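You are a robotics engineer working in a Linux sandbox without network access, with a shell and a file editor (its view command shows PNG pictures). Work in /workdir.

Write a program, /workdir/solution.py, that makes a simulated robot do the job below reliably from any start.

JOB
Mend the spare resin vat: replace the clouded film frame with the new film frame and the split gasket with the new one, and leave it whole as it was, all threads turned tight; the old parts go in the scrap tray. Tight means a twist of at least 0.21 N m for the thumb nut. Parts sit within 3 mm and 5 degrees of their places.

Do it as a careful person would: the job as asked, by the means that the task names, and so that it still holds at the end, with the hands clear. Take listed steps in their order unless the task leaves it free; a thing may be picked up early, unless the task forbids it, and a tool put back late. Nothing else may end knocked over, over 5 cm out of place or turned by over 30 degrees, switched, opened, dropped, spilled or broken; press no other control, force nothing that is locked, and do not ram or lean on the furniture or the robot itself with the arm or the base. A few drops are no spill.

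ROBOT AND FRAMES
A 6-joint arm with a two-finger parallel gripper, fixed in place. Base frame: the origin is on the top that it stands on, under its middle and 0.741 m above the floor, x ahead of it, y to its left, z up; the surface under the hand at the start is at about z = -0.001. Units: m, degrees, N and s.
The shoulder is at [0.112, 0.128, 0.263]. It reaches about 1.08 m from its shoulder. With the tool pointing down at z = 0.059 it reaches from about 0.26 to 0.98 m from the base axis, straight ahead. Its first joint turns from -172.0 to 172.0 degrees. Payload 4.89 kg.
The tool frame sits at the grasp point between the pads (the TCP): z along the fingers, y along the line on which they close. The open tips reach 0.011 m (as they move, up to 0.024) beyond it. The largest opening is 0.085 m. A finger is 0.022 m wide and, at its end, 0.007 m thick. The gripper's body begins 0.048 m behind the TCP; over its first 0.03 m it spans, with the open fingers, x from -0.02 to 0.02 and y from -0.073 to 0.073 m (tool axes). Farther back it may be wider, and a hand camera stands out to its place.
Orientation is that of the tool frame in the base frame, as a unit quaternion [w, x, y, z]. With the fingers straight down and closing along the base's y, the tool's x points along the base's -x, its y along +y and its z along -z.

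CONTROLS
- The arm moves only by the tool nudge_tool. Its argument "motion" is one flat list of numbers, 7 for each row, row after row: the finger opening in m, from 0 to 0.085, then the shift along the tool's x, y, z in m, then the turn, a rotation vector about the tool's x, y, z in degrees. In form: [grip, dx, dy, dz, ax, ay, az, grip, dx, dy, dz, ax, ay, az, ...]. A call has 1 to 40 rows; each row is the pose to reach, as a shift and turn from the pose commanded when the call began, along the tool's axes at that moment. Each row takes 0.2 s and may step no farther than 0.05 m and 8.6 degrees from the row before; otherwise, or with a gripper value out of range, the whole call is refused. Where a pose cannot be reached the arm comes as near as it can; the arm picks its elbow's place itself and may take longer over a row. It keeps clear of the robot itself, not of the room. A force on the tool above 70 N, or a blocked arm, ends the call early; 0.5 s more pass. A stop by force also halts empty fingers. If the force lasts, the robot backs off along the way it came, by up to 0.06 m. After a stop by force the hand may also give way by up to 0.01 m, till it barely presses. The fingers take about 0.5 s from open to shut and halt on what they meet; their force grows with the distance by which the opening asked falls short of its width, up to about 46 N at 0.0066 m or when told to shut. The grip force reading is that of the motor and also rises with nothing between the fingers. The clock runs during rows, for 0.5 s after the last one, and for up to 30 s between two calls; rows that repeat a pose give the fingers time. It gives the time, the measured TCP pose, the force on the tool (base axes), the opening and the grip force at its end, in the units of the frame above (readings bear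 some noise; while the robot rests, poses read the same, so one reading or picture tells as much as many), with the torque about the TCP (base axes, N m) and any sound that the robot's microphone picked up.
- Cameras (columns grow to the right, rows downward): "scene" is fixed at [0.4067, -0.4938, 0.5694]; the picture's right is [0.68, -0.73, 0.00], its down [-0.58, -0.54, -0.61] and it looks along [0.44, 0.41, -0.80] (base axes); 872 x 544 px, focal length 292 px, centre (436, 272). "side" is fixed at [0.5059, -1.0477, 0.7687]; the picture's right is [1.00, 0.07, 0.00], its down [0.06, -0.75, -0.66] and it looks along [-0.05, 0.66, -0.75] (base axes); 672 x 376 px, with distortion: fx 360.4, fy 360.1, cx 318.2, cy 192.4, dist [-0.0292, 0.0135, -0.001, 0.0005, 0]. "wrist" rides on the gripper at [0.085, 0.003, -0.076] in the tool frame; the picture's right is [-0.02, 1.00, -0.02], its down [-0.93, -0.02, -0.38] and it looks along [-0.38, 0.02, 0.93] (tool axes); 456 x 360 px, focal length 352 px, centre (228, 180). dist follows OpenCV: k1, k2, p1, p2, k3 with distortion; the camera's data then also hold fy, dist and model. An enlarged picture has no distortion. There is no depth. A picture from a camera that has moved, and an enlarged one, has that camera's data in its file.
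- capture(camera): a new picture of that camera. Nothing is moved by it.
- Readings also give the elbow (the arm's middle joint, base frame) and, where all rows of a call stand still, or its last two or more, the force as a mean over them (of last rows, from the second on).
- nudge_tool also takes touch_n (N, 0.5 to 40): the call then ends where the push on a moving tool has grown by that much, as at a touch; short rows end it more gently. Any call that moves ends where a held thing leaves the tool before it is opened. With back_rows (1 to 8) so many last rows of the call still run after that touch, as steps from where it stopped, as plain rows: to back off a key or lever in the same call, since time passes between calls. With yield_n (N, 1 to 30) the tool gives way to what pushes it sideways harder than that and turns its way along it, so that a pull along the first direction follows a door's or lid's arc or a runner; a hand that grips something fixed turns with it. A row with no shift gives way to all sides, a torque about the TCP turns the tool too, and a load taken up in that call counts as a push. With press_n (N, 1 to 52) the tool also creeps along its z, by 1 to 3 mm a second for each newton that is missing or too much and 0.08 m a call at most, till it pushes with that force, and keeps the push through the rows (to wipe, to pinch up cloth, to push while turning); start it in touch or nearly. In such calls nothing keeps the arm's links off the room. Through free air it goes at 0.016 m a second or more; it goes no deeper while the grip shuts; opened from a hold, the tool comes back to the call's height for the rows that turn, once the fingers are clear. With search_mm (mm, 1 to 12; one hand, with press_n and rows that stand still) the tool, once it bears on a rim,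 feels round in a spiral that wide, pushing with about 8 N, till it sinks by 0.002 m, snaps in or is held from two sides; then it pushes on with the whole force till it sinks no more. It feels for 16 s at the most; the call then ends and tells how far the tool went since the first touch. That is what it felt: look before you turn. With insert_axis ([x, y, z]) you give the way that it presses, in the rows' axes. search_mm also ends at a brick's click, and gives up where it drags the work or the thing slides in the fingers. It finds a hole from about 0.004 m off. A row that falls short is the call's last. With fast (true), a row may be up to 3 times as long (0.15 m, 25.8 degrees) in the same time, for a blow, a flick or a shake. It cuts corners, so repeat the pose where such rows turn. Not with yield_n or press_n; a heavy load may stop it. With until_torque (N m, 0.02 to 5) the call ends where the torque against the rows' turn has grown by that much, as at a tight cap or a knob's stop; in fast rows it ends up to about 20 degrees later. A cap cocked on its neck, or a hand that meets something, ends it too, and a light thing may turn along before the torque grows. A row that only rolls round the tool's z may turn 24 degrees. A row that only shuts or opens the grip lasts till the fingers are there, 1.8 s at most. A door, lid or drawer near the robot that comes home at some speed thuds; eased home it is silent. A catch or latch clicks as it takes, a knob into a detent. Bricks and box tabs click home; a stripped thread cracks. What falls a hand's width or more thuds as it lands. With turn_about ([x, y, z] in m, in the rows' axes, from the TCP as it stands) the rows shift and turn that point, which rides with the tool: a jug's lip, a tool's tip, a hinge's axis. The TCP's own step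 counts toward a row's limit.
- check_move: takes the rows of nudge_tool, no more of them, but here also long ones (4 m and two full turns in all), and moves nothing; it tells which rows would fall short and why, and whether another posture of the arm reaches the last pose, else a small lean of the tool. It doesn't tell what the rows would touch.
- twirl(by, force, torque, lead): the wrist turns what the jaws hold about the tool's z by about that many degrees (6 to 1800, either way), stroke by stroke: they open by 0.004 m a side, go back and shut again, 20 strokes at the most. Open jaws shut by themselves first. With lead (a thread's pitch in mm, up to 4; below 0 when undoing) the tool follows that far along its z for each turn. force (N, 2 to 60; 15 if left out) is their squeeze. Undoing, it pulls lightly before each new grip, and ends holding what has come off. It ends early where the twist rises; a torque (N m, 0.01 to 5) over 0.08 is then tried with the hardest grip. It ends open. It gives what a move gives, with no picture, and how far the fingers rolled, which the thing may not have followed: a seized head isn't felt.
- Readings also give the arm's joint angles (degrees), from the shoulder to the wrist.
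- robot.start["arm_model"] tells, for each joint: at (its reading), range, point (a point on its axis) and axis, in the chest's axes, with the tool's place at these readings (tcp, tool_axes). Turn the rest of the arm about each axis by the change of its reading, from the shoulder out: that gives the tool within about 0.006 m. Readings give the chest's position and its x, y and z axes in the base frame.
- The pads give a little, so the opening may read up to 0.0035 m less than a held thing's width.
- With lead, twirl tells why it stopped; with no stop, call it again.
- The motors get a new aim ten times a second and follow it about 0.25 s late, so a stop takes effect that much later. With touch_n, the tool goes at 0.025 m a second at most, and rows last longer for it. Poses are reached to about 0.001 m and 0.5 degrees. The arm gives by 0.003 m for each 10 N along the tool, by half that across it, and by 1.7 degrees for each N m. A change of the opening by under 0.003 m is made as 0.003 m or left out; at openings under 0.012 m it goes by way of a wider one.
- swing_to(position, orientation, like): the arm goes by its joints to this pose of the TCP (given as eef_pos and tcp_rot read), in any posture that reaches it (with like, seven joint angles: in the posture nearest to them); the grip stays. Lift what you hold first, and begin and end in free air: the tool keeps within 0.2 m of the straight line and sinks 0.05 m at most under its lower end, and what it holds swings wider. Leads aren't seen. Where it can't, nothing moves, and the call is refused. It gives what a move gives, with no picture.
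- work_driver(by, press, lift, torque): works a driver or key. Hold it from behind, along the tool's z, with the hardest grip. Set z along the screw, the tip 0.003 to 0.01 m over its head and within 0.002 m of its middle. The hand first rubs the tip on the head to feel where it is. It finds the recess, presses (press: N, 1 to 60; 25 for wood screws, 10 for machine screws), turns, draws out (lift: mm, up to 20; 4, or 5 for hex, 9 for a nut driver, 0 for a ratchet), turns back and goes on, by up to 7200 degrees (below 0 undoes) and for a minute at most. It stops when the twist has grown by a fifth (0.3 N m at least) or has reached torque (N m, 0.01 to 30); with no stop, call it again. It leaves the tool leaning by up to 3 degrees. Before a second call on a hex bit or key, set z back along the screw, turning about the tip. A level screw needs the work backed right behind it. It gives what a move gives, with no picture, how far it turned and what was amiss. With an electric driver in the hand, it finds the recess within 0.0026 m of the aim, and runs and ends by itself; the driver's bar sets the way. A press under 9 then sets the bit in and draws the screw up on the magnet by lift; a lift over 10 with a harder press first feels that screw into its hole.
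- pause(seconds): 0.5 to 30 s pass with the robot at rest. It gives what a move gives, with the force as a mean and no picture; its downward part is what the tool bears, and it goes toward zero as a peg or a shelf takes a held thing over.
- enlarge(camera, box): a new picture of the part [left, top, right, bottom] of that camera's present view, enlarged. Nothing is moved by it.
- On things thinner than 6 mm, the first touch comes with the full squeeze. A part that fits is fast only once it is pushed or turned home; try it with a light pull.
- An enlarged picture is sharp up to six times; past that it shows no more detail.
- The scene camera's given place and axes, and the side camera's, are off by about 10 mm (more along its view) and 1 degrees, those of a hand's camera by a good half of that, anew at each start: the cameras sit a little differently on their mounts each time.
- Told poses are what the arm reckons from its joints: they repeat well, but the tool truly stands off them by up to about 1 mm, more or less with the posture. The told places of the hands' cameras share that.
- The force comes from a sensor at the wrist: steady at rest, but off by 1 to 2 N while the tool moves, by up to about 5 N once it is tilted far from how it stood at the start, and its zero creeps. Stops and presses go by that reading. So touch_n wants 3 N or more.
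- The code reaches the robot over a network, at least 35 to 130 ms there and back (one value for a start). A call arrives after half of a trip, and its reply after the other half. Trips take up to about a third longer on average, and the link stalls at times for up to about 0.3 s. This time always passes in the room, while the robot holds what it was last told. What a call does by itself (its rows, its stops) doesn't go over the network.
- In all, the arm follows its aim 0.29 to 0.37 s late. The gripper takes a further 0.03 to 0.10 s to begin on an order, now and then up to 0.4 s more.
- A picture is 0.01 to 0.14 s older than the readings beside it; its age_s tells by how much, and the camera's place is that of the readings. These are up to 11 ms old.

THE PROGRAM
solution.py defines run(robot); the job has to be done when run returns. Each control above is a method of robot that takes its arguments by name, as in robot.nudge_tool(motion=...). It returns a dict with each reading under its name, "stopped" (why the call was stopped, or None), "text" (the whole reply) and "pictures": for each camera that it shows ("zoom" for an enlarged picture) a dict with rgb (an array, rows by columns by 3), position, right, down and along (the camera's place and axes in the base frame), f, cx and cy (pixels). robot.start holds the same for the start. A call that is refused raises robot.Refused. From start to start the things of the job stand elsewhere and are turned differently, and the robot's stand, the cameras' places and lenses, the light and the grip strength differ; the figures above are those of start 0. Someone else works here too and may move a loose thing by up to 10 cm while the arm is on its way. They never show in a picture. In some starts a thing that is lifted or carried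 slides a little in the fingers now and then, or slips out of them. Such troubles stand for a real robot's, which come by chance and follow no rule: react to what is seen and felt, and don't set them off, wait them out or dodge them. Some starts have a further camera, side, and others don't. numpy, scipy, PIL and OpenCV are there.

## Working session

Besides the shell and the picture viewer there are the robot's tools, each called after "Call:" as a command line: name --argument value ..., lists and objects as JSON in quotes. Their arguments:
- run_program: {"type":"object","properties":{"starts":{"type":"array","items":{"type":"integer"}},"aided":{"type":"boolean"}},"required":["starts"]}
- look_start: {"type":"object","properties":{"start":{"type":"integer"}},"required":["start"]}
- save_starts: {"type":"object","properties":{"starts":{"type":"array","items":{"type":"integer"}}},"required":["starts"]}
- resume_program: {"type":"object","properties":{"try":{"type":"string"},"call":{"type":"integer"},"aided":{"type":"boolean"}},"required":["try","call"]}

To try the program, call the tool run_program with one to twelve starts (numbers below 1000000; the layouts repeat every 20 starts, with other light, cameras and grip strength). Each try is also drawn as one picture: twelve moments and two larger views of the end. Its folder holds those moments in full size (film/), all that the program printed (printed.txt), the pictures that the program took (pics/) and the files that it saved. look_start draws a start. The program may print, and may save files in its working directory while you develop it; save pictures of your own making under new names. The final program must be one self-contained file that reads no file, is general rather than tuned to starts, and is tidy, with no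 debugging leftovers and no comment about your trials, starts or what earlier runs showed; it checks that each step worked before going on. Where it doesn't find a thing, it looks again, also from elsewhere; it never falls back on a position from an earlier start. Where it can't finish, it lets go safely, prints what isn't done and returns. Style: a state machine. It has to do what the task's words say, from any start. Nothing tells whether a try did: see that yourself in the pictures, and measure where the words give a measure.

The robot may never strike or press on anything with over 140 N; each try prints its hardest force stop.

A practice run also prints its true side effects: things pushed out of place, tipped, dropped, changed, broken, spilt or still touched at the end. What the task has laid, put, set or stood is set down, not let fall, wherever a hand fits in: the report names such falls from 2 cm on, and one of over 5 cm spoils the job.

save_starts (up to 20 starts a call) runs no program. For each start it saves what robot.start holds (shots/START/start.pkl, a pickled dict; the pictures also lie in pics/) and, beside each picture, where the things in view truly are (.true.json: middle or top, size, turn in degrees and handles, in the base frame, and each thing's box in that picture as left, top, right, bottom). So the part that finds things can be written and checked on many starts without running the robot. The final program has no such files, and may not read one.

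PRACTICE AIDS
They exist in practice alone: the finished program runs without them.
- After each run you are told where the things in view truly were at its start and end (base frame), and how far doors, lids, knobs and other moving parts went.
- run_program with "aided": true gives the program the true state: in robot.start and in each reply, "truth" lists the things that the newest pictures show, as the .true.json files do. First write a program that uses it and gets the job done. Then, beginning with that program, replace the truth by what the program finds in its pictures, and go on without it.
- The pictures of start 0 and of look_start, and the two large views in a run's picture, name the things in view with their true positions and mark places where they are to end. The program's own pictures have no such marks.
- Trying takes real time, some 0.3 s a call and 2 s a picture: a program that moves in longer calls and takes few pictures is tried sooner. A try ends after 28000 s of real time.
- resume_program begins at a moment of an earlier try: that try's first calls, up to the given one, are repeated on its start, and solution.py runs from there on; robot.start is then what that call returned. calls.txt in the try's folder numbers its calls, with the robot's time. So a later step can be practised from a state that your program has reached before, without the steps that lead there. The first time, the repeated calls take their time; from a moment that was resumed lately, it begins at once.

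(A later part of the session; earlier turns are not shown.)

View /workdir/tmp/m.png

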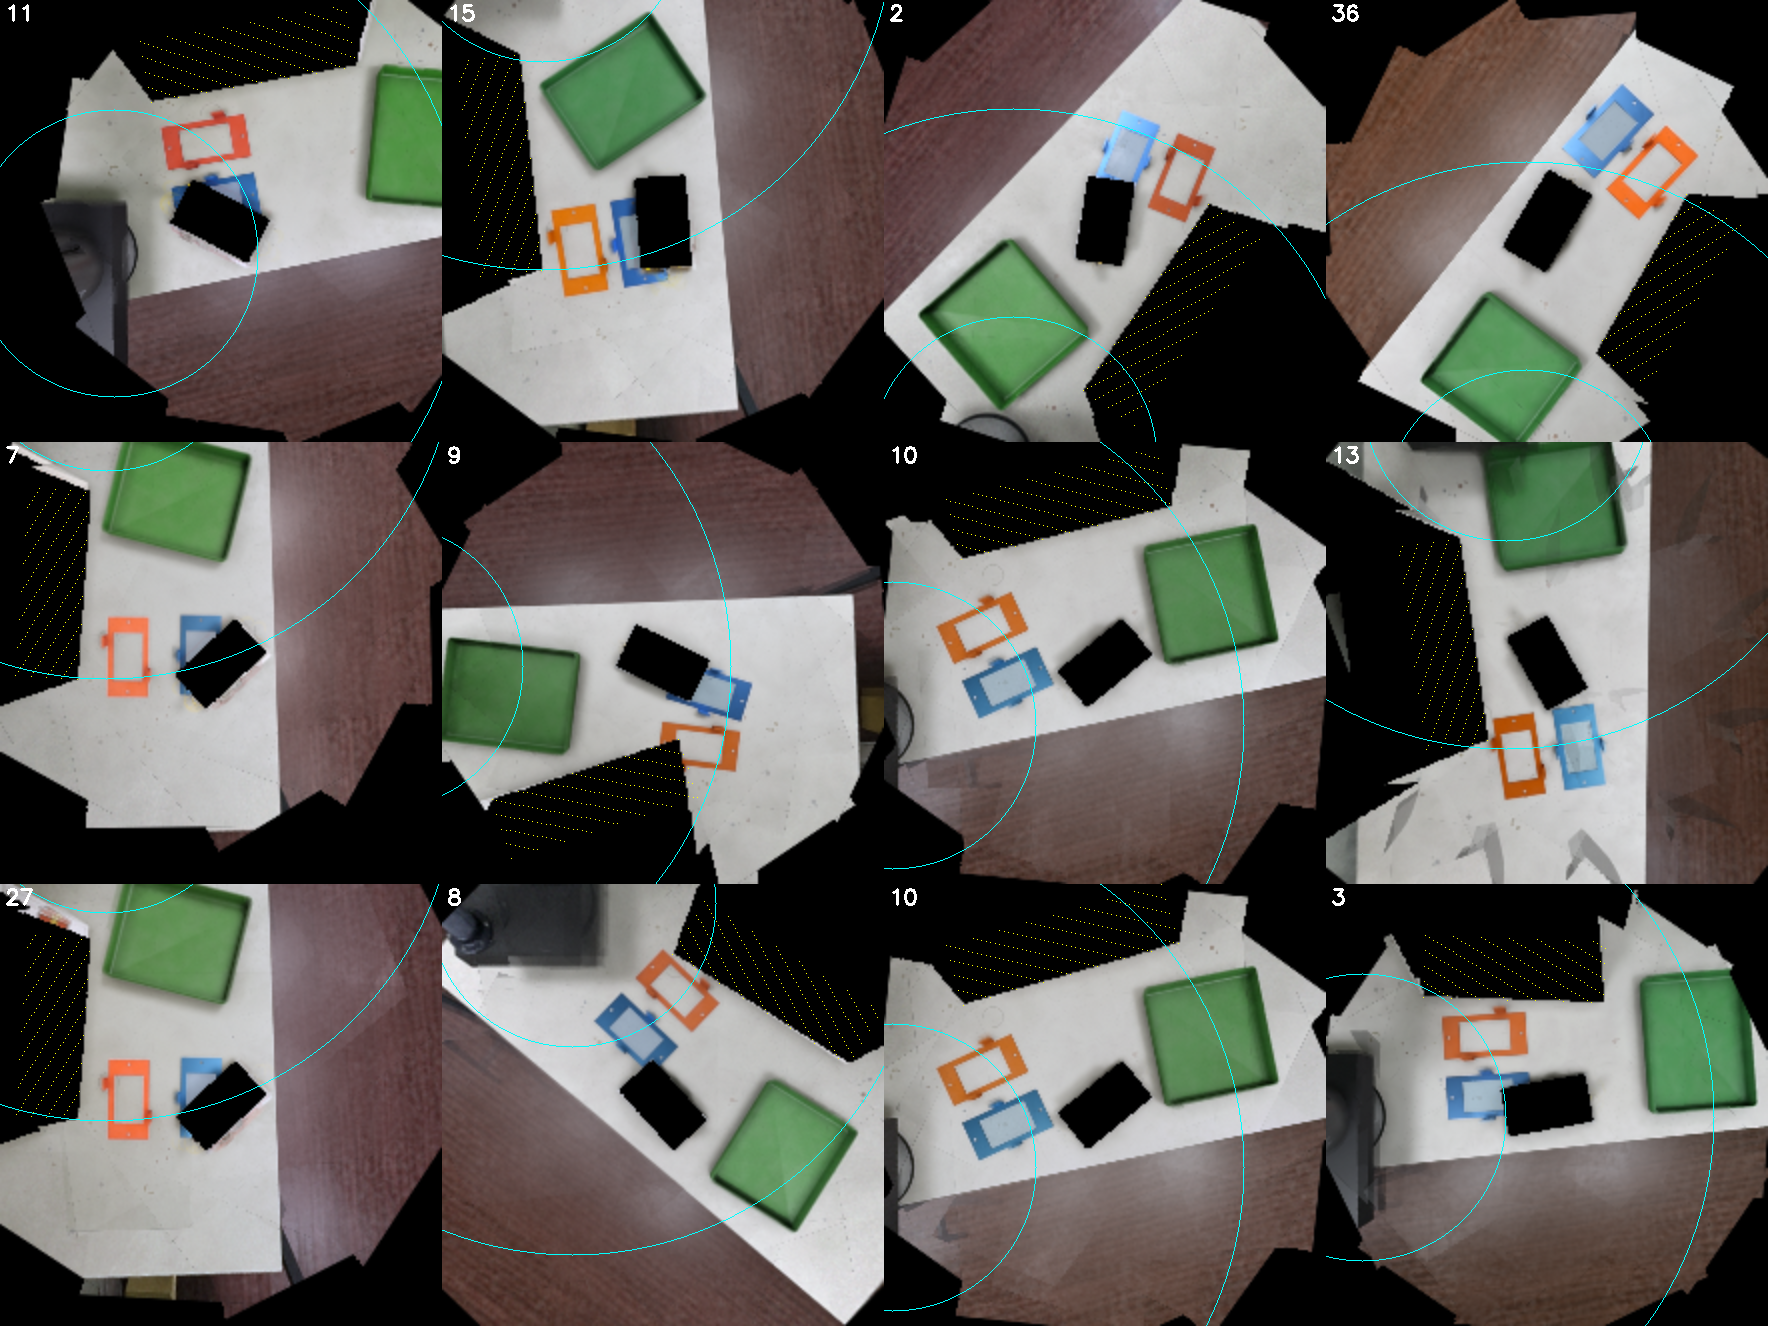

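```bash
cd /workdir && wc -l src/*.py && cat src/a_geometry.py src/b_arm.py
```

```text
   88 src/a_geometry.py
  208 src/b_arm.py
  308 src/c_vision.py
  314 src/d_bench.py
  380 src/e_job.py
 1298 total
"""Mend the spare resin vat: swap its film frame and gasket and close it up again.

The job is a state machine (class Job). Arm does the moving, and Bench keeps track of where the
things are. Poses are 4 x 4 matrices in the base frame; lengths are in metres, angles in degrees.
"""
import itertools
from dataclasses import dataclass, replace

import cv2
import numpy as np
from scipy import ndimage
from scipy.spatial import cKDTree
from scipy.spatial.transform import Rotation

UP = np.array([0.0, 0.0, 1.0])


class Setback(Exception):
    """A step did not work, and may be tried again."""


class Impasse(Exception):
    """The job cannot go on."""


# ---------------------------------------------------------------------------- geometry

def pose(place=(0, 0, 0), turn=(0, 0, 0)):
    """The pose with this origin and this rotation vector."""
    result = np.eye(4)
    result[:3, :3] = Rotation.from_rotvec(turn, degrees=True).as_matrix()
    result[:3, 3] = place
    return result


def level(place, yaw):
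    return pose(place, (0, 0, yaw))


def yawed(angle):
    return pose(turn=(0, 0, angle))


def raised(frame, height):
    return pose(UP * height) @ frame


def apply(frame, points):
    return np.asarray(points) @ frame[:3, :3].T + frame[:3, 3]


def turn_of(frame):
    return Rotation.from_matrix(frame[:3, :3]).as_rotvec(degrees=True)


def yaw_of(frame):
    return np.degrees(np.arctan2(frame[1, 0], frame[0, 0]))


def tilt_of(frame):
    return np.degrees(np.arccos(np.clip(frame[2, 2], -1, 1)))


def wrap(angle, period=360):
    return (angle + period / 2) % period - period / 2


def unit(vector):
    return vector / np.linalg.norm(vector, axis=-1, keepdims=True)


def apart(one, other):
    """The level distance between two poses."""
    return np.linalg.norm(one[:2, 3] - other[:2, 3])


def lattice(*axes):
    """All points with these x, y and z values."""
    return np.array(list(itertools.product(*axes)), float)


def cheapest(options):
    """The options, tuples that begin with a cost, in order; the impossible ones are left out."""
    return sorted((option for option in options if np.isfinite(option[0])), key=lambda o: o[0])


inverse = np.linalg.inv
HAND_DOWN = pose(turn=(180, 0, 0))


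# ---------------------------------------------------------------------------- arm

SHOULDER = np.array([0.06, 0.0, 0.263])
UPPER_ARM, FOREARM, WRIST_OFFSET, WRIST_LINK, HAND_LENGTH = 0.425, 0.392, 0.134, 0.1, 0.242
ROLL_LIMIT = 168
WIDE_OPEN = 0.085
FINGERTIP = 0.0245
HAND_BALLS = np.array([  # x, y, z in the tool frame, and radius
    (0, 0.03, -0.035, 0.022), (0, -0.03, -0.035, 0.022), (0, 0.04, -0.07, 0.03),
    (0, -0.04, -0.07, 0.03), (0, 0, -0.11, 0.045), (0, 0, -0.17, 0.045),
    (0.095, 0, -0.095, 0.035), (-0.055, 0, -0.13, 0.03), (0, 0, 0.005, 0.012)])
STAND = lattice(np.linspace(-0.15, 0.15, 31), np.linspace(-0.21, 0.13, 35), np.linspace(0.06, 0.1, 5))


class Posture:
    """How the arm stands, elbow up, when the tool is at a pose."""

    def __init__(self, tool):
        self.tool = tool
        along = tool[:3, 2]
        self.wrist = tool[:3, 3] - HAND_LENGTH * along
        x, y, _ = self.wrist - SHOULDER
        swing = np.arctan2(y, x) - np.arcsin(min(1, WRIST_OFFSET / np.hypot(x, y)))
        self.left = np.array([-np.sin(swing), np.cos(swing), 0])
        back = unit(np.cross(self.left, along))
        self.knuckle = self.wrist + WRIST_LINK * back
        self.forearm_end = self.knuckle - WRIST_OFFSET * self.left
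        self.stretch = np.linalg.norm(self.forearm_end - SHOULDER)
        self.ahead = np.cross(self.left, UP) @ (self.forearm_end - SHOULDER)
        self.swing = np.degrees(swing)
        self.roll = np.degrees(np.arctan2(np.cross(back, tool[:3, 0]) @ along, back @ tool[:3, 0]))

    @property
    def possible(self):
        return 0.125 < self.stretch < 0.808 and self.ahead > 0.09 and abs(self.roll) < ROLL_LIMIT + 3

    def clearance(self, obstacles):
        """The least gap between hand, wrist or forearm and a tree of obstacle points."""
        line = unit(self.forearm_end - SHOULDER)
        out = (UPPER_ARM ** 2 - FOREARM ** 2 + self.stretch ** 2) / (2 * self.stretch)
        rise = np.sqrt(max(0, UPPER_ARM ** 2 - out ** 2))
        elbow = SHOULDER + out * line + rise * np.cross(line, self.left)
        links = np.vstack([np.linspace(elbow, self.forearm_end, 9),
                           np.linspace(self.forearm_end, self.knuckle, 4), self.wrist])
        centres = np.vstack([apply(self.tool, HAND_BALLS[:, :3]), links])
        radii = np.append(HAND_BALLS[:, 3], np.full(len(links), 0.06))
        return np.min(obstacles.query(centres)[0] - radii)


def hanging(place, roll):
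    """The tool pointing down at a place, with the wrist at this roll."""
    tool = pose(place) @ HAND_DOWN
    return tool @ yawed(roll - Posture(tool).roll)


def within_reach(tool):
    """The pose, shifted towards or away from the robot's axis till the arm gets there."""
    outward = unit((tool[:3, 3] - SHOULDER) * (1, 1, 0))
    for _ in range(30):
        posture = Posture(tool)
        if posture.stretch < 0.8 and posture.ahead > 0.13:
            break
        tool = pose(outward * (-0.01 if posture.stretch > 0.5 else 0.01)) @ tool
    return tool


def line(start, goal, step=0.04, turn_step=8):
    """Poses on the straight way from start to goal."""
    shift, turn = goal[:3, 3] - start[:3, 3], turn_of(inverse(start) @ goal)
    count = int(max(np.linalg.norm(shift) / step, np.linalg.norm(turn) / turn_step)) + 1
    return [pose(shift * t) @ start @ pose(turn=turn * t) for t in np.arange(1, count + 1) / count]


def arc(start, goal, step=0.04, turn_step=7.5):
    """Poses on a way round the robot's axis on which the wrist's roll stays in its range."""
    first, last = Posture(start), Posture(goal)
    change = goal @ inverse(start)
    rough = (last.swing - last.roll) - (first.swing - first.roll)
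    twist = np.degrees(np.arctan2(change[1, 0] - change[0, 1], change[0, 0] + change[1, 1]))
    twist = rough + wrap(twist - rough)
    lean = turn_of(yawed(-twist) @ change)
    ends = [frame[:3, 3] - SHOULDER for frame in (start, goal)]
    a, b = [np.array([np.hypot(x, y), np.arctan2(y, x), z]) for x, y, z in ends]
    length = np.linalg.norm((b - a) * (1, max(a[0], b[0]), 1))
    count = int(max(length / step, np.hypot(twist, np.linalg.norm(lean)) / turn_step)) + 1
    way = []
    for t in np.arange(1, count + 1) / count:
        radius, bearing, z = a + t * (b - a)
        frame = yawed(t * twist) @ pose(turn=t * lean) @ start
        frame[:3, 3] = SHOULDER + (radius * np.cos(bearing), radius * np.sin(bearing), z)
        way.append(frame)
    return way


class Arm:
    """Moves the tool through poses of the base frame and keeps the latest reading."""

    def __init__(self, robot):
        self.robot = robot
        self.reading = robot.start
        self.aim = self.pose
        self.opening = min(WIDE_OPEN, robot.start["width"])
        self.obstacles = cKDTree(STAND)

    @property
    def pose(self):
        w, x, y, z = self.reading["tcp_rot"]
        return pose(self.reading["eef_pos"], Rotation.from_quat([x, y, z, w]).as_rotvec(degrees=True))

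    @property
    def width(self):
        return self.reading["width"]

    @property
    def roll(self):
        return self.reading["joint angles"][-1]

    @property
    def twist(self):
        """The torque against a clockwise turn of the tool."""
        return -self.pose[:3, 2] @ self.reading["wrist_torque"]

    def gap(self, tool, load=None):
        """The least gap between the obstacles and the arm or a load, given as points of the tool."""
        gap = Posture(tool).clearance(self.obstacles)
        return gap if load is None else min(gap, self.obstacles.query(apply(tool, load))[0].min())

    def strain(self, tool, load=None):
        """How unwelcome a pose is: zero when at ease, infinite when out of reach."""
        posture = Posture(tool)
        if not posture.possible:
            return np.inf
        return (100 * max(0, 0.035 - self.gap(tool, load)) + max(0, abs(posture.roll) - 150) / 20
                + 60 * max(0, posture.stretch - 0.785, 0.15 - posture.ahead))

    def rows(self, poses):
        rows, before = [], np.zeros(3)
        for frame in poses:
            step = inverse(self.aim) @ frame
            turn = turn_of(step)
            if np.linalg.norm(turn - before) > 180:
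                turn -= 360 * unit(turn)
            rows += [self.opening, *step[:3, 3], *turn]
            before = turn
        return [float(value) for value in rows]

    def can_follow(self, poses):
        return not self.robot.check_move(motion=self.rows(poses)).get("would fall short")

    def can_reach(self, goal, *further):
        return self.can_follow(self.route(goal)[::-4][::-1] + list(further))

    def route(self, goal, load=None):
        """The lowest way to a goal that keeps clear of the obstacles."""
        wanted = min(0.03, self.gap(self.aim, load), self.gap(goal, load)) - 0.005
        options = []
        for height in (0, 0.2, 0.3, 0.4):
            first, last = [within_reach(raised(end, height - end[2, 3])) if end[2, 3] < height else end
                           for end in (self.aim, goal)]
            way = line(self.aim, first) + arc(first, last) + line(last, goal)
            shortfall = wanted - min(self.gap(tool, load) for tool in way)
            options.append((shortfall, way))
            if shortfall < 0:
                break
        return cheapest(options)[0][1]

    def follow(self, poses, **options):
        """Go through the poses. Returns whether a touch or twist that was asked for came first."""
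        for first in range(0, len(poses), 22):
            part = poses[first:first + 22]
            self.reading = self.robot.nudge_tool(motion=self.rows(part), **options)
            stopped = self.reading["stopped"]
            if stopped or "press_n" in options:
                self.aim = self.pose
                if stopped and (not options or "left the tool" in stopped):
                    raise Setback(stopped)
                return True
            miss = inverse(part[-1]) @ self.pose
            trust = 0.3 if np.linalg.norm(self.reading["contact_force"]) < 2 else 0
            self.aim = part[-1] @ pose(trust * miss[:3, 3], trust * turn_of(miss))
        return False

    def go(self, goal, step=0.04, **options):
        return self.follow(line(self.aim, goal, step), **options)

    def travel(self, goal, load=None):
        way = self.route(goal, load)
        if not self.can_follow(way[::-4][::-1]):
            raise Setback("the arm cannot get there")
        self.follow(way)

    def roll_to(self, roll, lead=0.0, step=23.5, **options):
        """Roll the wrist, advancing by the lead with each full turn."""
        turn = roll - self.roll
        turns = np.linspace(0, turn, int(abs(turn) / step) + 2)[1:]
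        return self.follow([self.aim @ level(UP * lead * t / 360, t) for t in turns], **options)

    def grip(self, opening):
        self.opening = opening
        self.follow([self.aim])
        return self.width

    def force(self):
        """The mean force on the tool at rest."""
        self.reading = self.robot.pause(seconds=0.5)
        return np.array(self.reading.get("mean force", self.reading["contact_force"]))
```

```bash
cd /workdir && cat src/c_vision.py
```

```text
# ---------------------------------------------------------------------------- shapes

@dataclass
class Solid:
    """An upright box, or a disc if it has one half size only, with an optional window."""
    half: tuple
    heights: tuple
    centre: tuple = (0, 0)
    window: tuple = ()

    def depth(self, xy):
        """How far points lie inside the outline; negative outside."""
        xy = xy - np.array(self.centre)

        def inside(half):
            if len(half) == 1:
                return half[0] - np.linalg.norm(xy, axis=-1)
            return np.min(np.array(half) - np.abs(xy), axis=-1)
        return np.minimum(inside(self.half), -inside(self.window)) if self.window else inside(self.half)

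    def outline(self):
        """Rows of x, y and the outward normal along the outline."""
        rows = []
        for half, sign in ((self.half, 1), (self.window, -1)):
            if len(half) == 1:
                for angle in np.radians(np.arange(0, 360, 12 if half[0] > 0.006 else 45)):
                    normal = np.array([np.cos(angle), np.sin(angle)])
                    rows.append((*(normal * half[0] + self.centre), *(sign * normal)))
            elif half:
                for normal in np.array([(1, 0), (-1, 0), (0, 1), (0, -1)]):
                    along = normal[::-1] * half
                    count = min(24, int(np.linalg.norm(along) / 0.002))
                    for t in (2 * np.arange(count) + 1 - count) / (count + 0.5):
                        rows.append((*(normal * half + t * along + self.centre), *(sign * normal)))
        return np.array(rows)


@dataclass
class Shape:
    """A thing at its nominal size, with its origin in the middle of its underside."""
    colour: str
    solids: list

    def __post_init__(self):
        rows = np.vstack([np.insert(solid.outline(), 2, z, axis=1)
                          for solid in self.solids for z in solid.heights])
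        self.points = rows[:, :3]
        self.normals = np.insert(rows[:, 3:], 2, 0, axis=1)
        self.half = np.abs(self.points[:, :2]).max(axis=0)
        self.height = self.points[:, 2].max()
        self.face = self.solids[0].heights[1]
        self.round = len(self.solids[0].half) == 1

    def depth(self, xy):
        return np.max([solid.depth(xy) for solid in self.solids], axis=0)

    def box(self, count=2):
        """Points that fill the bounding box's top and bottom."""
        return lattice(*np.linspace(-self.half, self.half, count).T, (0, self.height))

    def silhouette(self, eye):
        """Which edge points have only background beside them, seen from a point."""
        beside = self.points + 0.00005 * self.normals
        slope = (eye - beside)[:, :2] / (eye - beside)[:, 2:]
        seen = np.ones(len(beside), bool)
        for solid in self.solids:
            rise = np.linspace(*solid.heights, 7)[:, None, None] - beside[:, 2:]
            seen &= np.all(solid.depth(beside[:, :2] + rise * slope) < 0, axis=0)
        return seen


PLATE_HALF, WINDOW_HALF, PLATE_THICKNESS = (0.1017, 0.0517), (0.0618, 0.0378), 0.003
TAB_Y, TAB_HEIGHT, GASKET_TAB_X = 0.056, 0.021, 0.039
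STUD_X, STUD_TOP, CARRIER_TOP, BODY_HEIGHT, WALL_Y = 0.089, 0.061, 0.01, 0.033, 0.0415
FEET = np.array([(x, y, 0) for x in (0.095, -0.095) for y in (0.049, -0.049)])


def plate(colour, tab_x):
    tabs = [Solid((0.014, 0.0025), (0, TAB_HEIGHT), (side * tab_x, side * TAB_Y)) for side in (1, -1)]
    return Shape(colour, [Solid(PLATE_HALF, (0, PLATE_THICKNESS), window=WINDOW_HALF)] + tabs)


NEW_FRAME, OLD_FRAME = plate("blue", 0), plate("grey", 0)
NEW_GASKET, OLD_GASKET = plate("red", GASKET_TAB_X), plate("brown", GASKET_TAB_X)
COVER = Shape("red", [Solid((0.0693, 0.0452), (0.006, 0.009)), Solid((0.019, 0.007), (0.009, 0.026))])
NUT = Shape("yellow", [Solid((0.013,), (0.006, 0.018))])
BODY = Shape("black", [Solid((0.0698, 0.0458), (0, BODY_HEIGHT), window=WINDOW_HALF)]
             + [Solid((0.0163, 0.0125), (0, BODY_HEIGHT), (side * 0.0852, 0)) for side in (1, -1)])
CARRIER = Shape("grey", [Solid((0.1055, 0.0605), (0.004, CARRIER_TOP), window=(0.063, 0.0385))]
                + [Solid((0.003,), (CARRIER_TOP, STUD_TOP), (side * STUD_X, 0)) for side in (1, -1)])
TRAY = Shape("green", [Solid((0.128, 0.157), (0, 0.029))])
LEAFLET_WIDTH, LEAFLET_HEIGHT, LEAFLET_SLOPE = 0.42, 0.29, 0.55


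# ---------------------------------------------------------------------------- vision

CONTRAST = {"red": (1, -1, 0), "yellow": (0.3, 0.7, -1), "blue": (-1, 0, 1),
            "green": (-0.5, 0, -0.5), "brown": (-0.2, -0.3, -0.5), "grey": (-0.33, -0.34, -0.33)}


class View:
    """A picture, balanced so that the table top is white, with the pose of its camera."""

    def __init__(self, picture):
        self.lens = np.array([[picture["f"], 0, picture["cx"] - 0.5],
                              [0, picture.get("fy", picture["f"]), picture["cy"] - 0.5], [0, 0, 1]])
        self.frame = np.eye(4)
        self.frame[:3] = np.array([picture[key] for key in ("right", "down", "along", "position")]).T
        rgb = np.asarray(picture["rgb"], np.float32)
        if picture.get("dist") is not None:
            rgb = cv2.undistort(rgb, self.lens, np.asarray(picture["dist"], float))
        paleness = rgb.min(axis=2)
        pale = paleness >= 0.8 * np.percentile(paleness, 93)
        self.rgb = rgb / np.maximum(np.median(rgb[pale], axis=0), 1)
        self.valid = np.ones(paleness.shape, np.float32)

    def project(self, points, frame=None):
        rays = apply(inverse(self.frame if frame is None else frame), points) @ self.lens.T
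        return np.where(rays[..., 2:] > 0.01, rays[..., :2] / np.maximum(rays[..., 2:], 0.01), -1e4)

    def hide(self, points):
        """Disregard the part of the picture that these points span."""
        pixels = self.project(points)
        pixels = np.round(pixels[np.abs(pixels).max(axis=1) < 1e4]).astype(np.int32)
        if len(pixels):
            cv2.fillConvexPoly(self.valid, cv2.convexHull(pixels), 0)

    def contrast(self, colour):
        if colour == "black":
            return -0.3 * np.log(self.rgb[..., 0] + 0.1)
        return self.rgb @ np.array(CONTRAST[colour], np.float32)

    def mask(self, colour):
        r, g, b = np.moveaxis(cv2.GaussianBlur(self.rgb, (0, 0), 0.7), 2, 0)
        high, low = np.maximum(r, np.maximum(g, b)), np.minimum(r, np.minimum(g, b))
        return self.valid * {
            "red": lambda: (r - g > 0.22) & (r > 1.35 * g) | (r - g > 0.13) & (low > 0.7),
            "yellow": lambda: (g - b > 0.25) & (g > 1.5 * b) & (r > 0.95 * g) & (r < 1.5 * g),
            "blue": lambda: np.clip((b - r - 0.15) / 0.2, 0, 1),
            "green": lambda: (g - r > 0.05) & (g - b > 0.06) & (g > 1.2 * low),
            "brown": lambda: np.clip(3 - 4 * low, 0, 1) * (high - low < 0.45) * (g < r + 0.02),
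            "black": lambda: np.clip(np.log(0.65 / (high + 0.01)) / 1.2, 0, 1),
            "table": lambda: (low > 0.5) & (high < 1.2 * low),
            "any": lambda: 1}[colour]()


def sample(image, pixels):
    pixels = pixels.astype(np.float32)
    return cv2.remap(image, pixels[..., 0], pixels[..., 1], cv2.INTER_LINEAR)


def grid(centre, radius, cell):
    """A level square of points round a centre; rows run along y and columns along x."""
    steps = cell * np.arange(-int(radius / cell), int(radius / cell) + 1)
    return np.stack(np.meshgrid(steps, steps, [0.0]), axis=-1)[:, :, 0] + centre


def edge_field(image, knee):
    """Two layers that hold the direction of each edge, whichever side is the brighter."""
    dy, dx = np.gradient(cv2.GaussianBlur(image, (0, 0), 0.7))
    power = dx * dx + dy * dy + knee ** 2
    return [(dx * dx - dy * dy) / power, 2 * dx * dy / power]


def overhead(views, places, colour):
    """Layers that tell what the views show at these places."""
    total, count = 0, 1e-3
    for view in views:
        pixels = view.project(places)
        valid = sample(view.valid, pixels)
        if colour == "grey":
            valid = cv2.erode(valid, np.ones((7, 7)))
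            layers = edge_field(sample(view.contrast(colour), pixels), 0.02)
        else:
            layers = [sample(view.mask(colour), pixels)]
        total, count = total + valid * np.array(layers), count + valid
    return total / count


def spot(shape, scale, views, centre, radius):
    """Likely level poses of a shape at the centre's height: (score, pose), the best first."""
    cell = 0.002 if shape.round or shape.colour == "grey" else 0.004
    places = grid(centre, radius + scale * shape.half.max(), cell)
    layers = overhead(views, places + UP * scale * shape.face, shape.colour)
    patch = grid(np.zeros(3), scale * np.linalg.norm(shape.half) + 0.025, cell)
    yaws = [0] if shape.round else np.arange(0, 180, 2 if shape.colour == "grey" else 4)
    best, best_yaw = np.zeros(places.shape[:2]), np.zeros(places.shape[:2])
    for yaw in yaws:
        depth = shape.depth(apply(yawed(-yaw), patch)[..., :2] / scale)
        inside = np.clip(0.5 + depth / cell, 0, 1)
        if shape.colour == "grey":
            kernels = edge_field(inside, 0.15)
            kernels = np.array(kernels) / np.hypot(*kernels).sum()
        else:
            border = (depth < -0.004) & (depth > -0.02)
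            kernels = [inside / inside.sum() - border / border.sum()]
        score = sum(cv2.filter2D(layer, -1, kernel.astype(np.float32), borderType=0)
                    for layer, kernel in zip(layers, kernels))
        best_yaw[score > best] = yaw
        best = np.maximum(best, score)
    peaks = (best > 0.15) & (best == ndimage.maximum_filter(best, int(2 * shape.half.min() / cell)))
    peaks &= np.abs(places - centre).max(axis=2) <= radius
    found = [(best[at], level(places[at], best_yaw[at])) for at in zip(*np.nonzero(peaks))]
    return sorted(found, key=lambda candidate: -candidate[0])[:4]


def match_edges(shape, scale, frame, view, camera, reach):
    """Pair silhouette points with the best edge within reach pixels across the outline."""
    seen = shape.silhouette(apply(inverse(frame), camera[:3, 3]) / scale)
    points, normals = shape.points[seen], shape.normals[seen]

    def pixel(offset):
        return view.project(apply(frame, scale * (points + 0.001 * offset)), camera)
    at = pixel(0)
    along = unit(pixel(np.cross(UP, normals)) - at + 1e-9)
    across = along[:, ::-1] * (-1, 1)
    steps = np.arange(-reach - 1.5, reach + 1.6, 0.5)
    track = at[:, None] + steps[:, None] * across[:, None]
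    image = view.contrast(shape.colour)
    profile = np.mean([sample(image, track + k * along[:, None]) for k in (-2, -1, 0, 1, 2)], axis=0)
    fall = profile[:, :-4] + profile[:, 1:-3] - profile[:, 3:-1] - profile[:, 4:]
    steps = steps[2:-2]
    if shape.colour == "grey":
        fall = np.abs(fall)
    before, middle, after = fall[:, :-2], fall[:, 1:-1], fall[:, 2:]
    merit = middle * (middle >= before) * (middle >= after) / (1 + (steps[1:-1] / reach) ** 2)
    pick = np.arange(len(at)), merit.argmax(axis=1)
    bend = np.maximum(2 * middle[pick] - before[pick] - after[pick], 1e-6)
    offset = steps[1:-1][pick[1]] + 0.25 * (after[pick] - before[pick]) / bend
    shown = sample(view.valid, track).min(axis=1) > 0.99
    good = shown & (merit[pick] > 0.07)
    return points[good], (at + offset[:, None] * across)[good], across[good], shown


def fit(shape, scale, frame, views, free=(), reaches=(10, 6, 3, 2)):
    """Pull a shape's outline onto the edges in the views.

    Its level place and yaw always move; free may add "height", "tilt", "scale", "sides" for
    length and width apart, and "mount" for the error in the cameras' pose. Returns the pose, the
    scale along each axis, that error, and the share of the outline which lies on edges.
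    """
    tilt, mount = 5 * ("tilt" in free), "mount" in free
    spread = np.array([0.02, 0.02, 0.01 * ("height" in free), tilt, tilt, 10 * (not shape.round),
                       0.05 * ("scale" in free)] + [0.006 * mount] * 3 + [0.8 * mount] * 3
                      + [0.1 * ("sides" in free)] * 2 + [0])

    def unpack(state):
        change = state * spread
        return (pose(change[:3]) @ frame @ pose(turn=change[3:6]),
                scale + change[6] + change[13:], pose(change[7:10], change[10:13]))

    def misses(state):
        place, size, error = unpack(state)
        return np.concatenate([
            np.sum((view.project(apply(place, size * points), view.frame @ error) - edges) * across, 1)
            for view, (points, edges, across, _) in zip(views, matches)])

    state, active = np.zeros(len(spread)), np.eye(len(spread))[spread > 0]
    for reach in reaches:
        place, size, error = unpack(state)
        matches = [match_edges(shape, size, place, view, view.frame @ error, reach) for view in views]
        for tolerance in (reach, reach / 2, reach / 4, reach / 4):
            miss = misses(state)
            slope = np.array([(misses(state + 1e-4 * axis) - miss) / 1e-4 for axis in active])
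            weighted = slope / (1 + (miss / tolerance) ** 2)
            state -= active.T @ np.linalg.solve(weighted @ slope.T + np.eye(len(active)),
                                                weighted @ miss + active @ state)
    shown = np.concatenate([match[3] for match in matches])
    support = np.sum(np.abs(misses(state)) < 1.2) / max(shown.sum(), 0.5 * len(shown) / len(views))
    return (*unpack(state), support)


def triangulate(views):
    """The places of small marks that two of the views share."""
    marks, places = [], [np.zeros((0, 3))]
    for view in views:
        grey = np.clip(200 * view.rgb.mean(axis=2), 0, 255).astype(np.uint8)
        keys, looks = cv2.SIFT_create(contrastThreshold=0.03).detectAndCompute(grey, np.uint8(view.valid))
        if len(keys) > 5:
            marks.append((view, np.array([key.pt for key in keys]), looks))
    for (one, spots, looks), (other, other_spots, other_looks) in itertools.combinations(marks, 2):
        pairs = cv2.BFMatcher(crossCheck=True).match(looks, other_looks)
        a, b = spots[[p.queryIdx for p in pairs]], other_spots[[p.trainIdx for p in pairs]]
        found = cv2.triangulatePoints(*[v.lens @ inverse(v.frame)[:3] for v in (one, other)], a.T, b.T)
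        found = (found[:3] / found[3]).T
        miss = np.linalg.norm([one.project(found) - a, other.project(found) - b], axis=2).max(axis=0)
        places.append(found[(miss < 1) & [p.distance < 250 for p in pairs]])
    return np.vstack(places)


def leaning_card(points, table, viewer):
    """Points all over the leaflet, a card that leans away from the viewer, from marks on it."""
    count, card = 15, np.zeros((0, 3))
    for yaw in range(0, 360, 2):
        frame = level((*viewer[:2], table), yaw)
        along, away, height = apply(inverse(frame), points).T
        foot = away - LEAFLET_SLOPE * height
        near = (np.abs(foot - np.arange(0.08, 0.6, 0.004)[:, None]) < 0.008)
        on = near[near.sum(axis=1).argmax()]
        if on.sum() > count:
            count, (left, right) = on.sum(), np.percentile(along[on], (2, 98))
            unseen = np.clip(LEAFLET_WIDTH - (right - left), 0.03, 0.15)
            card = lattice(np.arange(left - unseen, right + unseen, 0.01), [np.median(foot[on])],
                           np.arange(0, LEAFLET_HEIGHT, 0.01))
            card = apply(frame, card + card[:, 2:] * (0, LEAFLET_SLOPE, 0))
    return card
```

```bash
cd /workdir && cat src/d_bench.py
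```

```text
# ---------------------------------------------------------------------------- bench

@dataclass(eq=False)
class Part:
    """A part of the vat. The fingertips go to its hold and close along its y axis."""
    name: str
    shape: Shape
    seat: tuple
    hold: tuple
    thickness: float
    place: np.ndarray = None


OPEN_FINGER = lattice((-0.03, 0.022), (0.033, 0.09), (-0.03, 0.018))
MAP_CELL = 0.005


class Bench:
    """What is known about the table and the things on it, and the looking that tells it."""

    def __init__(self, robot, arm):
        self.robot, self.arm = robot, arm
        self.mount = inverse(arm.pose) @ View(robot.start["pictures"]["wrist"]).frame
        self.mount_error = np.eye(4)
        self.fixed_cameras = [name for name in ("scene", "side") if name in robot.start["pictures"]]
        self.scale, self.table = 1.02, 0.0
        self.carrier = Part("carrier", CARRIER, (0, 0, 0), (-0.045, 0.0495, 0.004), 0.022)
        self.old_frame = Part("clouded frame", OLD_FRAME, (0, 0, 0.01), (0, TAB_Y, 0.0055), 0.005)
        self.new_frame = Part("new frame", NEW_FRAME, (0, 0, 0.01), (0, TAB_Y, 0.0055), 0.005)
        tab = (GASKET_TAB_X, TAB_Y, 0.0055)
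        self.old_gasket = Part("split gasket", OLD_GASKET, (0, 0, 0.013), tab, 0.005)
        self.new_gasket = Part("new gasket", NEW_GASKET, (0, 0, 0.013), tab, 0.005)
        self.body = Part("vat body", BODY, (0, 0, 0.016), (0, WALL_Y, 0.018), 0.0085)
        self.cover = Part("dust cover", COVER, (0, 0, 0.043), (0, 0, 0.0125), 0.014)
        self.nuts = [Part("thumb nut", NUT, (x, 0, 0.049), (0, 0, 0.005), 0.025) for x in (STUD_X, -STUD_X)]
        self.spares = [self.new_frame, self.new_gasket]
        self.stack = [self.carrier, self.old_frame, self.old_gasket, self.body, *self.nuts, self.cover]
        self.parts = self.stack + self.spares
        self.leaflet = np.zeros((0, 3))
        self.tray = self.map = self.open_table = None

    def seat(self, part, carrier=None):
        """Where a part belongs on the carrier."""
        return (self.carrier.place if carrier is None else carrier) @ pose(self.scale * np.array(part.seat))

    def set_vat(self, carrier):
        for part in self.stack:
            part.place = self.seat(part, carrier)

    def flat(self, place):
        return level((*place[:2, 3], self.table), yaw_of(place))

    # -- taking pictures

    def picture(self):
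        view = View(self.robot.capture(camera="wrist")["pictures"]["wrist"])
        view.frame = view.frame @ self.mount_error
        for side in (1, -1):
            view.hide(apply(self.arm.pose, OPEN_FINGER * (1, side, 1)))
        view.hide(self.leaflet)
        return view

    def aimed(self, tool, target, distance, aside=0.0):
        """The tool, shifted so that its camera has the target in view at this distance."""
        ahead = apply(tool @ self.mount, distance * np.array([aside, -0.1, 1]))
        return pose(target[:3, 3] - ahead) @ tool

    def look_at(self, target, distance, earlier=()):
        """A picture of a place, taken from elsewhere than the earlier ones."""
        options = []
        for lean, yaw in itertools.product((0, 15, -12, 28), (90, 270, 0, 180)):
            tool = yawed(yaw_of(target) + yaw) @ HAND_DOWN @ pose(turn=(0, lean, 0))
            wanted = self.aimed(tool, target, distance)
            tool = within_reach(wanted)
            cost = (self.arm.strain(tool) + abs(lean) / 15 + 0.5 * (yaw % 180 == 0)
                    + 10 * apart(tool, wanted) / distance + abs(Posture(tool).roll - self.arm.roll) / 300
                    + 3 * sum(apart(tool @ self.mount, view.frame) < 0.12 for view in earlier))
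            options.append((cost, tool))
        for _, tool in cheapest(options):
            if self.arm.can_reach(tool):
                self.arm.opening = WIDE_OPEN
                self.arm.travel(tool)
                return self.picture()
        raise Setback("there is no place to look from")

    def circle(self, target, stations):
        """Pictures of a place from those stations (roll, lean, distance, aside) that are free."""
        views = []
        for roll, lean, distance, aside in stations:
            tool = target
            for _ in range(3):
                tool = hanging(tool[:3, 3], roll) @ pose(turn=(0, lean, 0))
                tool = within_reach(self.aimed(tool, target, distance, aside))
            if self.arm.gap(tool) > 0.025 and Posture(tool).possible and self.arm.can_reach(tool):
                self.arm.travel(tool)
                views.append(self.picture())
        return views

    def from_afar(self, shape, height):
        """Rough places of a shape in the fixed cameras, the likeliest first."""
        found = []
        for name in self.fixed_cameras:
            view = View(self.robot.capture(camera=name)["pictures"][name])
            found += spot(shape, self.scale, [view], np.array([0.1, 0, self.table + height]), 1.0)
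        return [place for _, place in cheapest((-score, place) for score, place in found if score > 0.45)]

    # -- the first look round

    def sight_vat(self):
        """The rough place of the vat's cover, confirmed by the wrist camera."""
        ahead = np.degrees(np.arctan2(self.arm.pose[1, 3], self.arm.pose[0, 3]))
        sweep = [yawed(ahead + turn) @ pose((reach, 0, 0.04))
                 for turn in (0, 40, -40, 80, -80) for reach in (0.4, 0.75)]
        for guess in self.from_afar(COVER, 0.04)[:3] + sweep:
            try:
                found = spot(COVER, self.scale, [self.look_at(guess, 0.5)], guess[:3, 3], 0.3)
            except Setback:
                continue
            if found and found[0][0] > 0.65:
                return found[0][1]
        raise Setback("the vat is not to be seen")

    def calibrate(self, views):
        """Fit the cover, the parts' size and the wrist camera's true seat to the views."""
        place, scale, error, support = fit(COVER, self.scale, self.cover.place, views,
                                           ("height", "tilt", "scale", "mount"), (24, 16, 10, 6, 3, 2))
        if support < 0.7:
            raise Setback("the views of the vat do not agree")
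        for view in views:
            view.frame = view.frame @ error
        self.scale, self.mount_error = scale[0], self.mount_error @ error
        self.set_vat(place @ pose(-self.scale * np.array(self.cover.seat)))

    def survey(self):
        cover = self.sight_vat()
        outward = (cover[:3, 3] - SHOULDER) * (1, 1, 0)
        above = SHOULDER * (1, 1, 0) + unit(outward) * np.clip(np.linalg.norm(outward), 0.45, 0.7) + 0.45 * UP
        rolls = np.arange(-165, 166, 30)[::1 if self.arm.roll < 0 else -1]
        views = []
        for roll in rolls:
            self.arm.travel(hanging(above, roll))
            views.append(self.picture())
        found = spot(COVER, self.scale, views, cover[:3, 3], 0.15)
        if not found:
            raise Setback("the vat is gone")
        self.cover.place = cover = found[0][1]
        views += self.circle(cover, [(roll, lean, 0.46, aside) for roll, lean in ((rolls[-1], 0), (0, 12))
                                     for aside in (0.38, -0.38)])
        self.calibrate(views)
        self.table = self.carrier.place[2, 3]
        marks = triangulate(views)
        marks = marks[(np.abs(marks[:, 2] - self.table - 0.16) < 0.13)
                      & (np.linalg.norm((marks - cover[:3, 3])[:, :2], axis=1) > 0.15)]
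        self.leaflet = leaning_card(marks, self.table, cover[:3, 3])
        self.arm.obstacles = cKDTree(np.vstack([STAND, self.leaflet]))
        for view in views:
            view.hide(self.leaflet)
        views += self.circle(cover, [(90, 28, 0.23, 0), (75, 0, 0.23, 0), (-90, 28, 0.23, 0), (-105, 0, 0.23, 0)])
        self.calibrate(views)
        for view in views:
            self.hide_vat(view)
        for part in self.spares:
            part.place = fit(part.shape, self.scale, self.sight(part.shape, views), views, ("height",))[0]
        self.table = np.median([part.place[2, 3] for part in (self.carrier, *self.spares)])
        for part in self.spares:
            part.place = self.flat(part.place)
            part.place = self.same_way(part.place, self.carrier.place)
        if not self.trapped():
            self.set_vat(self.flat(self.carrier.place))
        self.tray = self.sight(TRAY, views)
        self.map_table(views)

    def sight(self, shape, views):
        """The rough place of a thing that lies on the table."""
        found = spot(shape, self.scale, views, self.flat(self.carrier.place)[:3, 3], 0.6)
        places = [place for score, place in found if score > 0.4] or self.from_afar(shape, 0)
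        if not places:
            raise Setback(f"the {shape.colour} thing is not to be seen")
        return places[0]

    def map_table(self, views):
        """Map how far each spot is from the table's edge and from whatever is not a part."""
        self.map = grid(self.flat(self.carrier.place)[:3, 3], 0.55, MAP_CELL)
        bare, tray, seen = [overhead(views, self.map, colour)[0] > 0.6 for colour in ("table", "green", "any")]
        covered = self.room_from(self.parts) < 0.025
        against = seen * np.where(bare, -1, 2 * ~(covered | ndimage.binary_dilation(tray, iterations=5)))
        free = ndimage.binary_closing(bare | covered, iterations=3)

        def edge(yaw):
            """The straight cut in this direction that takes off most of what is not table."""
            out = np.maximum(0, (self.map - self.carrier.place[:3, 3]) @ yawed(yaw)[:3, 0] // MAP_CELL).astype(int)
            gain = np.cumsum(np.bincount(out.ravel(), against.ravel())[::-1])[::-1]
            return gain.max(), out < gain.argmax()
        front = max(range(360), key=lambda yaw: edge(yaw)[0])
        for turn in range(0, 360, 90):
            free &= edge(front + turn)[1]
        self.open_table = MAP_CELL * ndimage.distance_transform_edt(free)

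    # -- keeping track

    def hide_vat(self, view):
        for part in self.stack:
            for solid in part.shape.solids:
                view.hide(apply(part.place, self.scale * Shape("", [solid]).points))

    @staticmethod
    def same_way(place, like):
        """The pose of a part that looks alike both ways round, turned as nearly as it can be like another."""
        return place @ yawed(180 * (abs(wrap(yaw_of(place) - yaw_of(like))) > 90))

    def match(self, part, views, radius, heights, free=()):
        """The best place of a part in the views near where it was, or None."""
        twins = [other for other in self.parts if other is not part and (
            other.shape is part.shape or other not in self.stack and part.shape.colour == "grey")]
        guesses = [(-score, guess) for z in heights
                   for score, guess in spot(part.shape, self.scale, views, np.append(part.place[:2, 3], z), radius)
                   if score > 0.3 and all(apart(guess, twin.place) > 0.02 for twin in twins)]
        options = []
        for _, guess in cheapest(guesses)[:4]:
            guess = self.same_way(guess, part.place)
            if not free:
                guess = pose(guess[:3, 3] - part.place[:3, 3]) @ part.place @ yawed(
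                    0 if part.shape.round else yaw_of(guess) - yaw_of(part.place))
            place, _, _, support = fit(part.shape, self.scale, guess, views, free)
            options.append((-support if support > 0.45 else np.inf, place))
        return next((place for _, place in cheapest(options)), None)

    def views_of(self, part, *distances):
        views = []
        for distance in distances:
            views.append(self.look_at(raised(part.place, part.shape.face), distance, views))
            if part in self.spares:
                self.hide_vat(views[-1])
        return views

    def find(self, part):
        """Bring a part's place up to date. Where it isn't as expected, look farther and from elsewhere."""
        near = 0.22 if part.shape.round else 0.28
        place = self.match(part, self.views_of(part, near), 0.02, [part.place[2, 3]])
        for distances, radius in (((0.42, 0.42), 0.16), ((0.55, 0.55, 0.55), 0.45)):
            if place is None:
                place = self.search(part, self.views_of(part, *distances), radius)
                if place is not None:
                    part.place = place
                    place = self.search(part, self.views_of(part, near, near), 0.03)
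        if place is None:
            raise Setback(f"the {part.name} is not to be seen")
        part.place = place

    def search(self, part, views, radius):
        """Like match, for a part that may lie aslant or on top of something."""
        place = self.match(part, views, radius, self.table + np.array([0, 0.016, 0.033, 0.05]), ("height", "tilt"))
        for z in (self.table, self.table + self.scale * part.seat[2]):
            if place is not None and abs(place[2, 3] - z) < 0.0025 and tilt_of(place) < 2 + 6 * part.shape.round:
                return level((*place[:2, 3], z), yaw_of(place))
        return place

    def find_vat(self):
        """Find the topmost big part of the vat, and let the others follow if it has moved."""
        top = [part for part in self.stack if part not in self.nuts][-1]
        self.find(top)
        if self.off_seat(top) > 0.0025:
            self.set_vat(top.place @ pose(-self.scale * np.array(top.seat)))

    def off_seat(self, part):
        """How far the worse end of a part is from where it belongs."""
        seat = self.seat(part)
        ends = lattice([0] if part.shape.round else (STUD_X, -STUD_X), [0], [0])
        return np.linalg.norm(apply(self.same_way(part.place, seat), ends) - apply(seat, ends), axis=1).max()

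    def find_tray(self):
        """Find the scrap tray; its y axis is the long one."""
        views = [self.look_at(self.tray @ yawed(90), 0.48)]
        for _ in range(3):
            views.append(self.look_at(self.tray @ yawed(90), 0.48, views))
            for _, guess in spot(TRAY, 1.0, views, self.tray[:3, 3], 0.25)[:1]:
                place, size, _, support = fit(TRAY, 1.0, self.flat(guess), views, ("sides",), (24, 16, 10, 6, 3))
                length, width = size[:2] * TRAY.half
                self.tray = self.same_way(place @ yawed(90 * (length > width)), self.tray)
                if support > 0.5:
                    return
        raise Setback("the scrap tray is not to be seen")

    # -- room on the table

    def room_from(self, parts, points=None):
        """How far points, by default the map's, lie outside the footprints of the parts."""
        points = self.map if points is None else points
        return np.min([(np.abs(apply(inverse(self.flat(part.place)), points)[..., :2])
                        - self.scale * part.shape.half).max(axis=-1) for part in parts], axis=0)

    def trapped(self):
        """The spare parts that reach under the vat."""
        return [part for part in self.spares
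                if self.room_from([self.carrier], apply(part.place, self.scale * part.shape.points)).min() < 0.001]

    def free_places(self, part, others, margin, turns):
        """Places on the table for a part, as (cost, pose): near, little turned and roomy is best."""
        room = np.minimum(self.open_table, self.room_from(others))
        distance = np.linalg.norm(self.map - self.flat(self.carrier.place)[:3, 3], axis=2)
        reach = np.linalg.norm((self.map - SHOULDER)[..., :2], axis=2)
        patch = grid(np.zeros(3), self.scale * np.linalg.norm(part.shape.half), MAP_CELL)
        options = []
        for turn in turns:
            yaw = yaw_of(part.place) + turn
            footprint = np.all(np.abs(apply(yawed(-yaw), patch)[..., :2]) <= self.scale * part.shape.half, axis=2)
            gap = cv2.erode(room, np.uint8(footprint))
            cost = (10 * distance + abs(turn) / 60 + 100 * np.maximum(0, margin - gap)
                    + 40 * np.maximum(0, np.abs(reach - 0.58) - 0.22))
            best = (gap > 0.008) & (cost == ndimage.minimum_filter(cost, 7))
            options += [(cost[at], level(self.map[at], yaw)) for at in zip(*np.nonzero(best))]
        return cheapest(options)[:16]
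```

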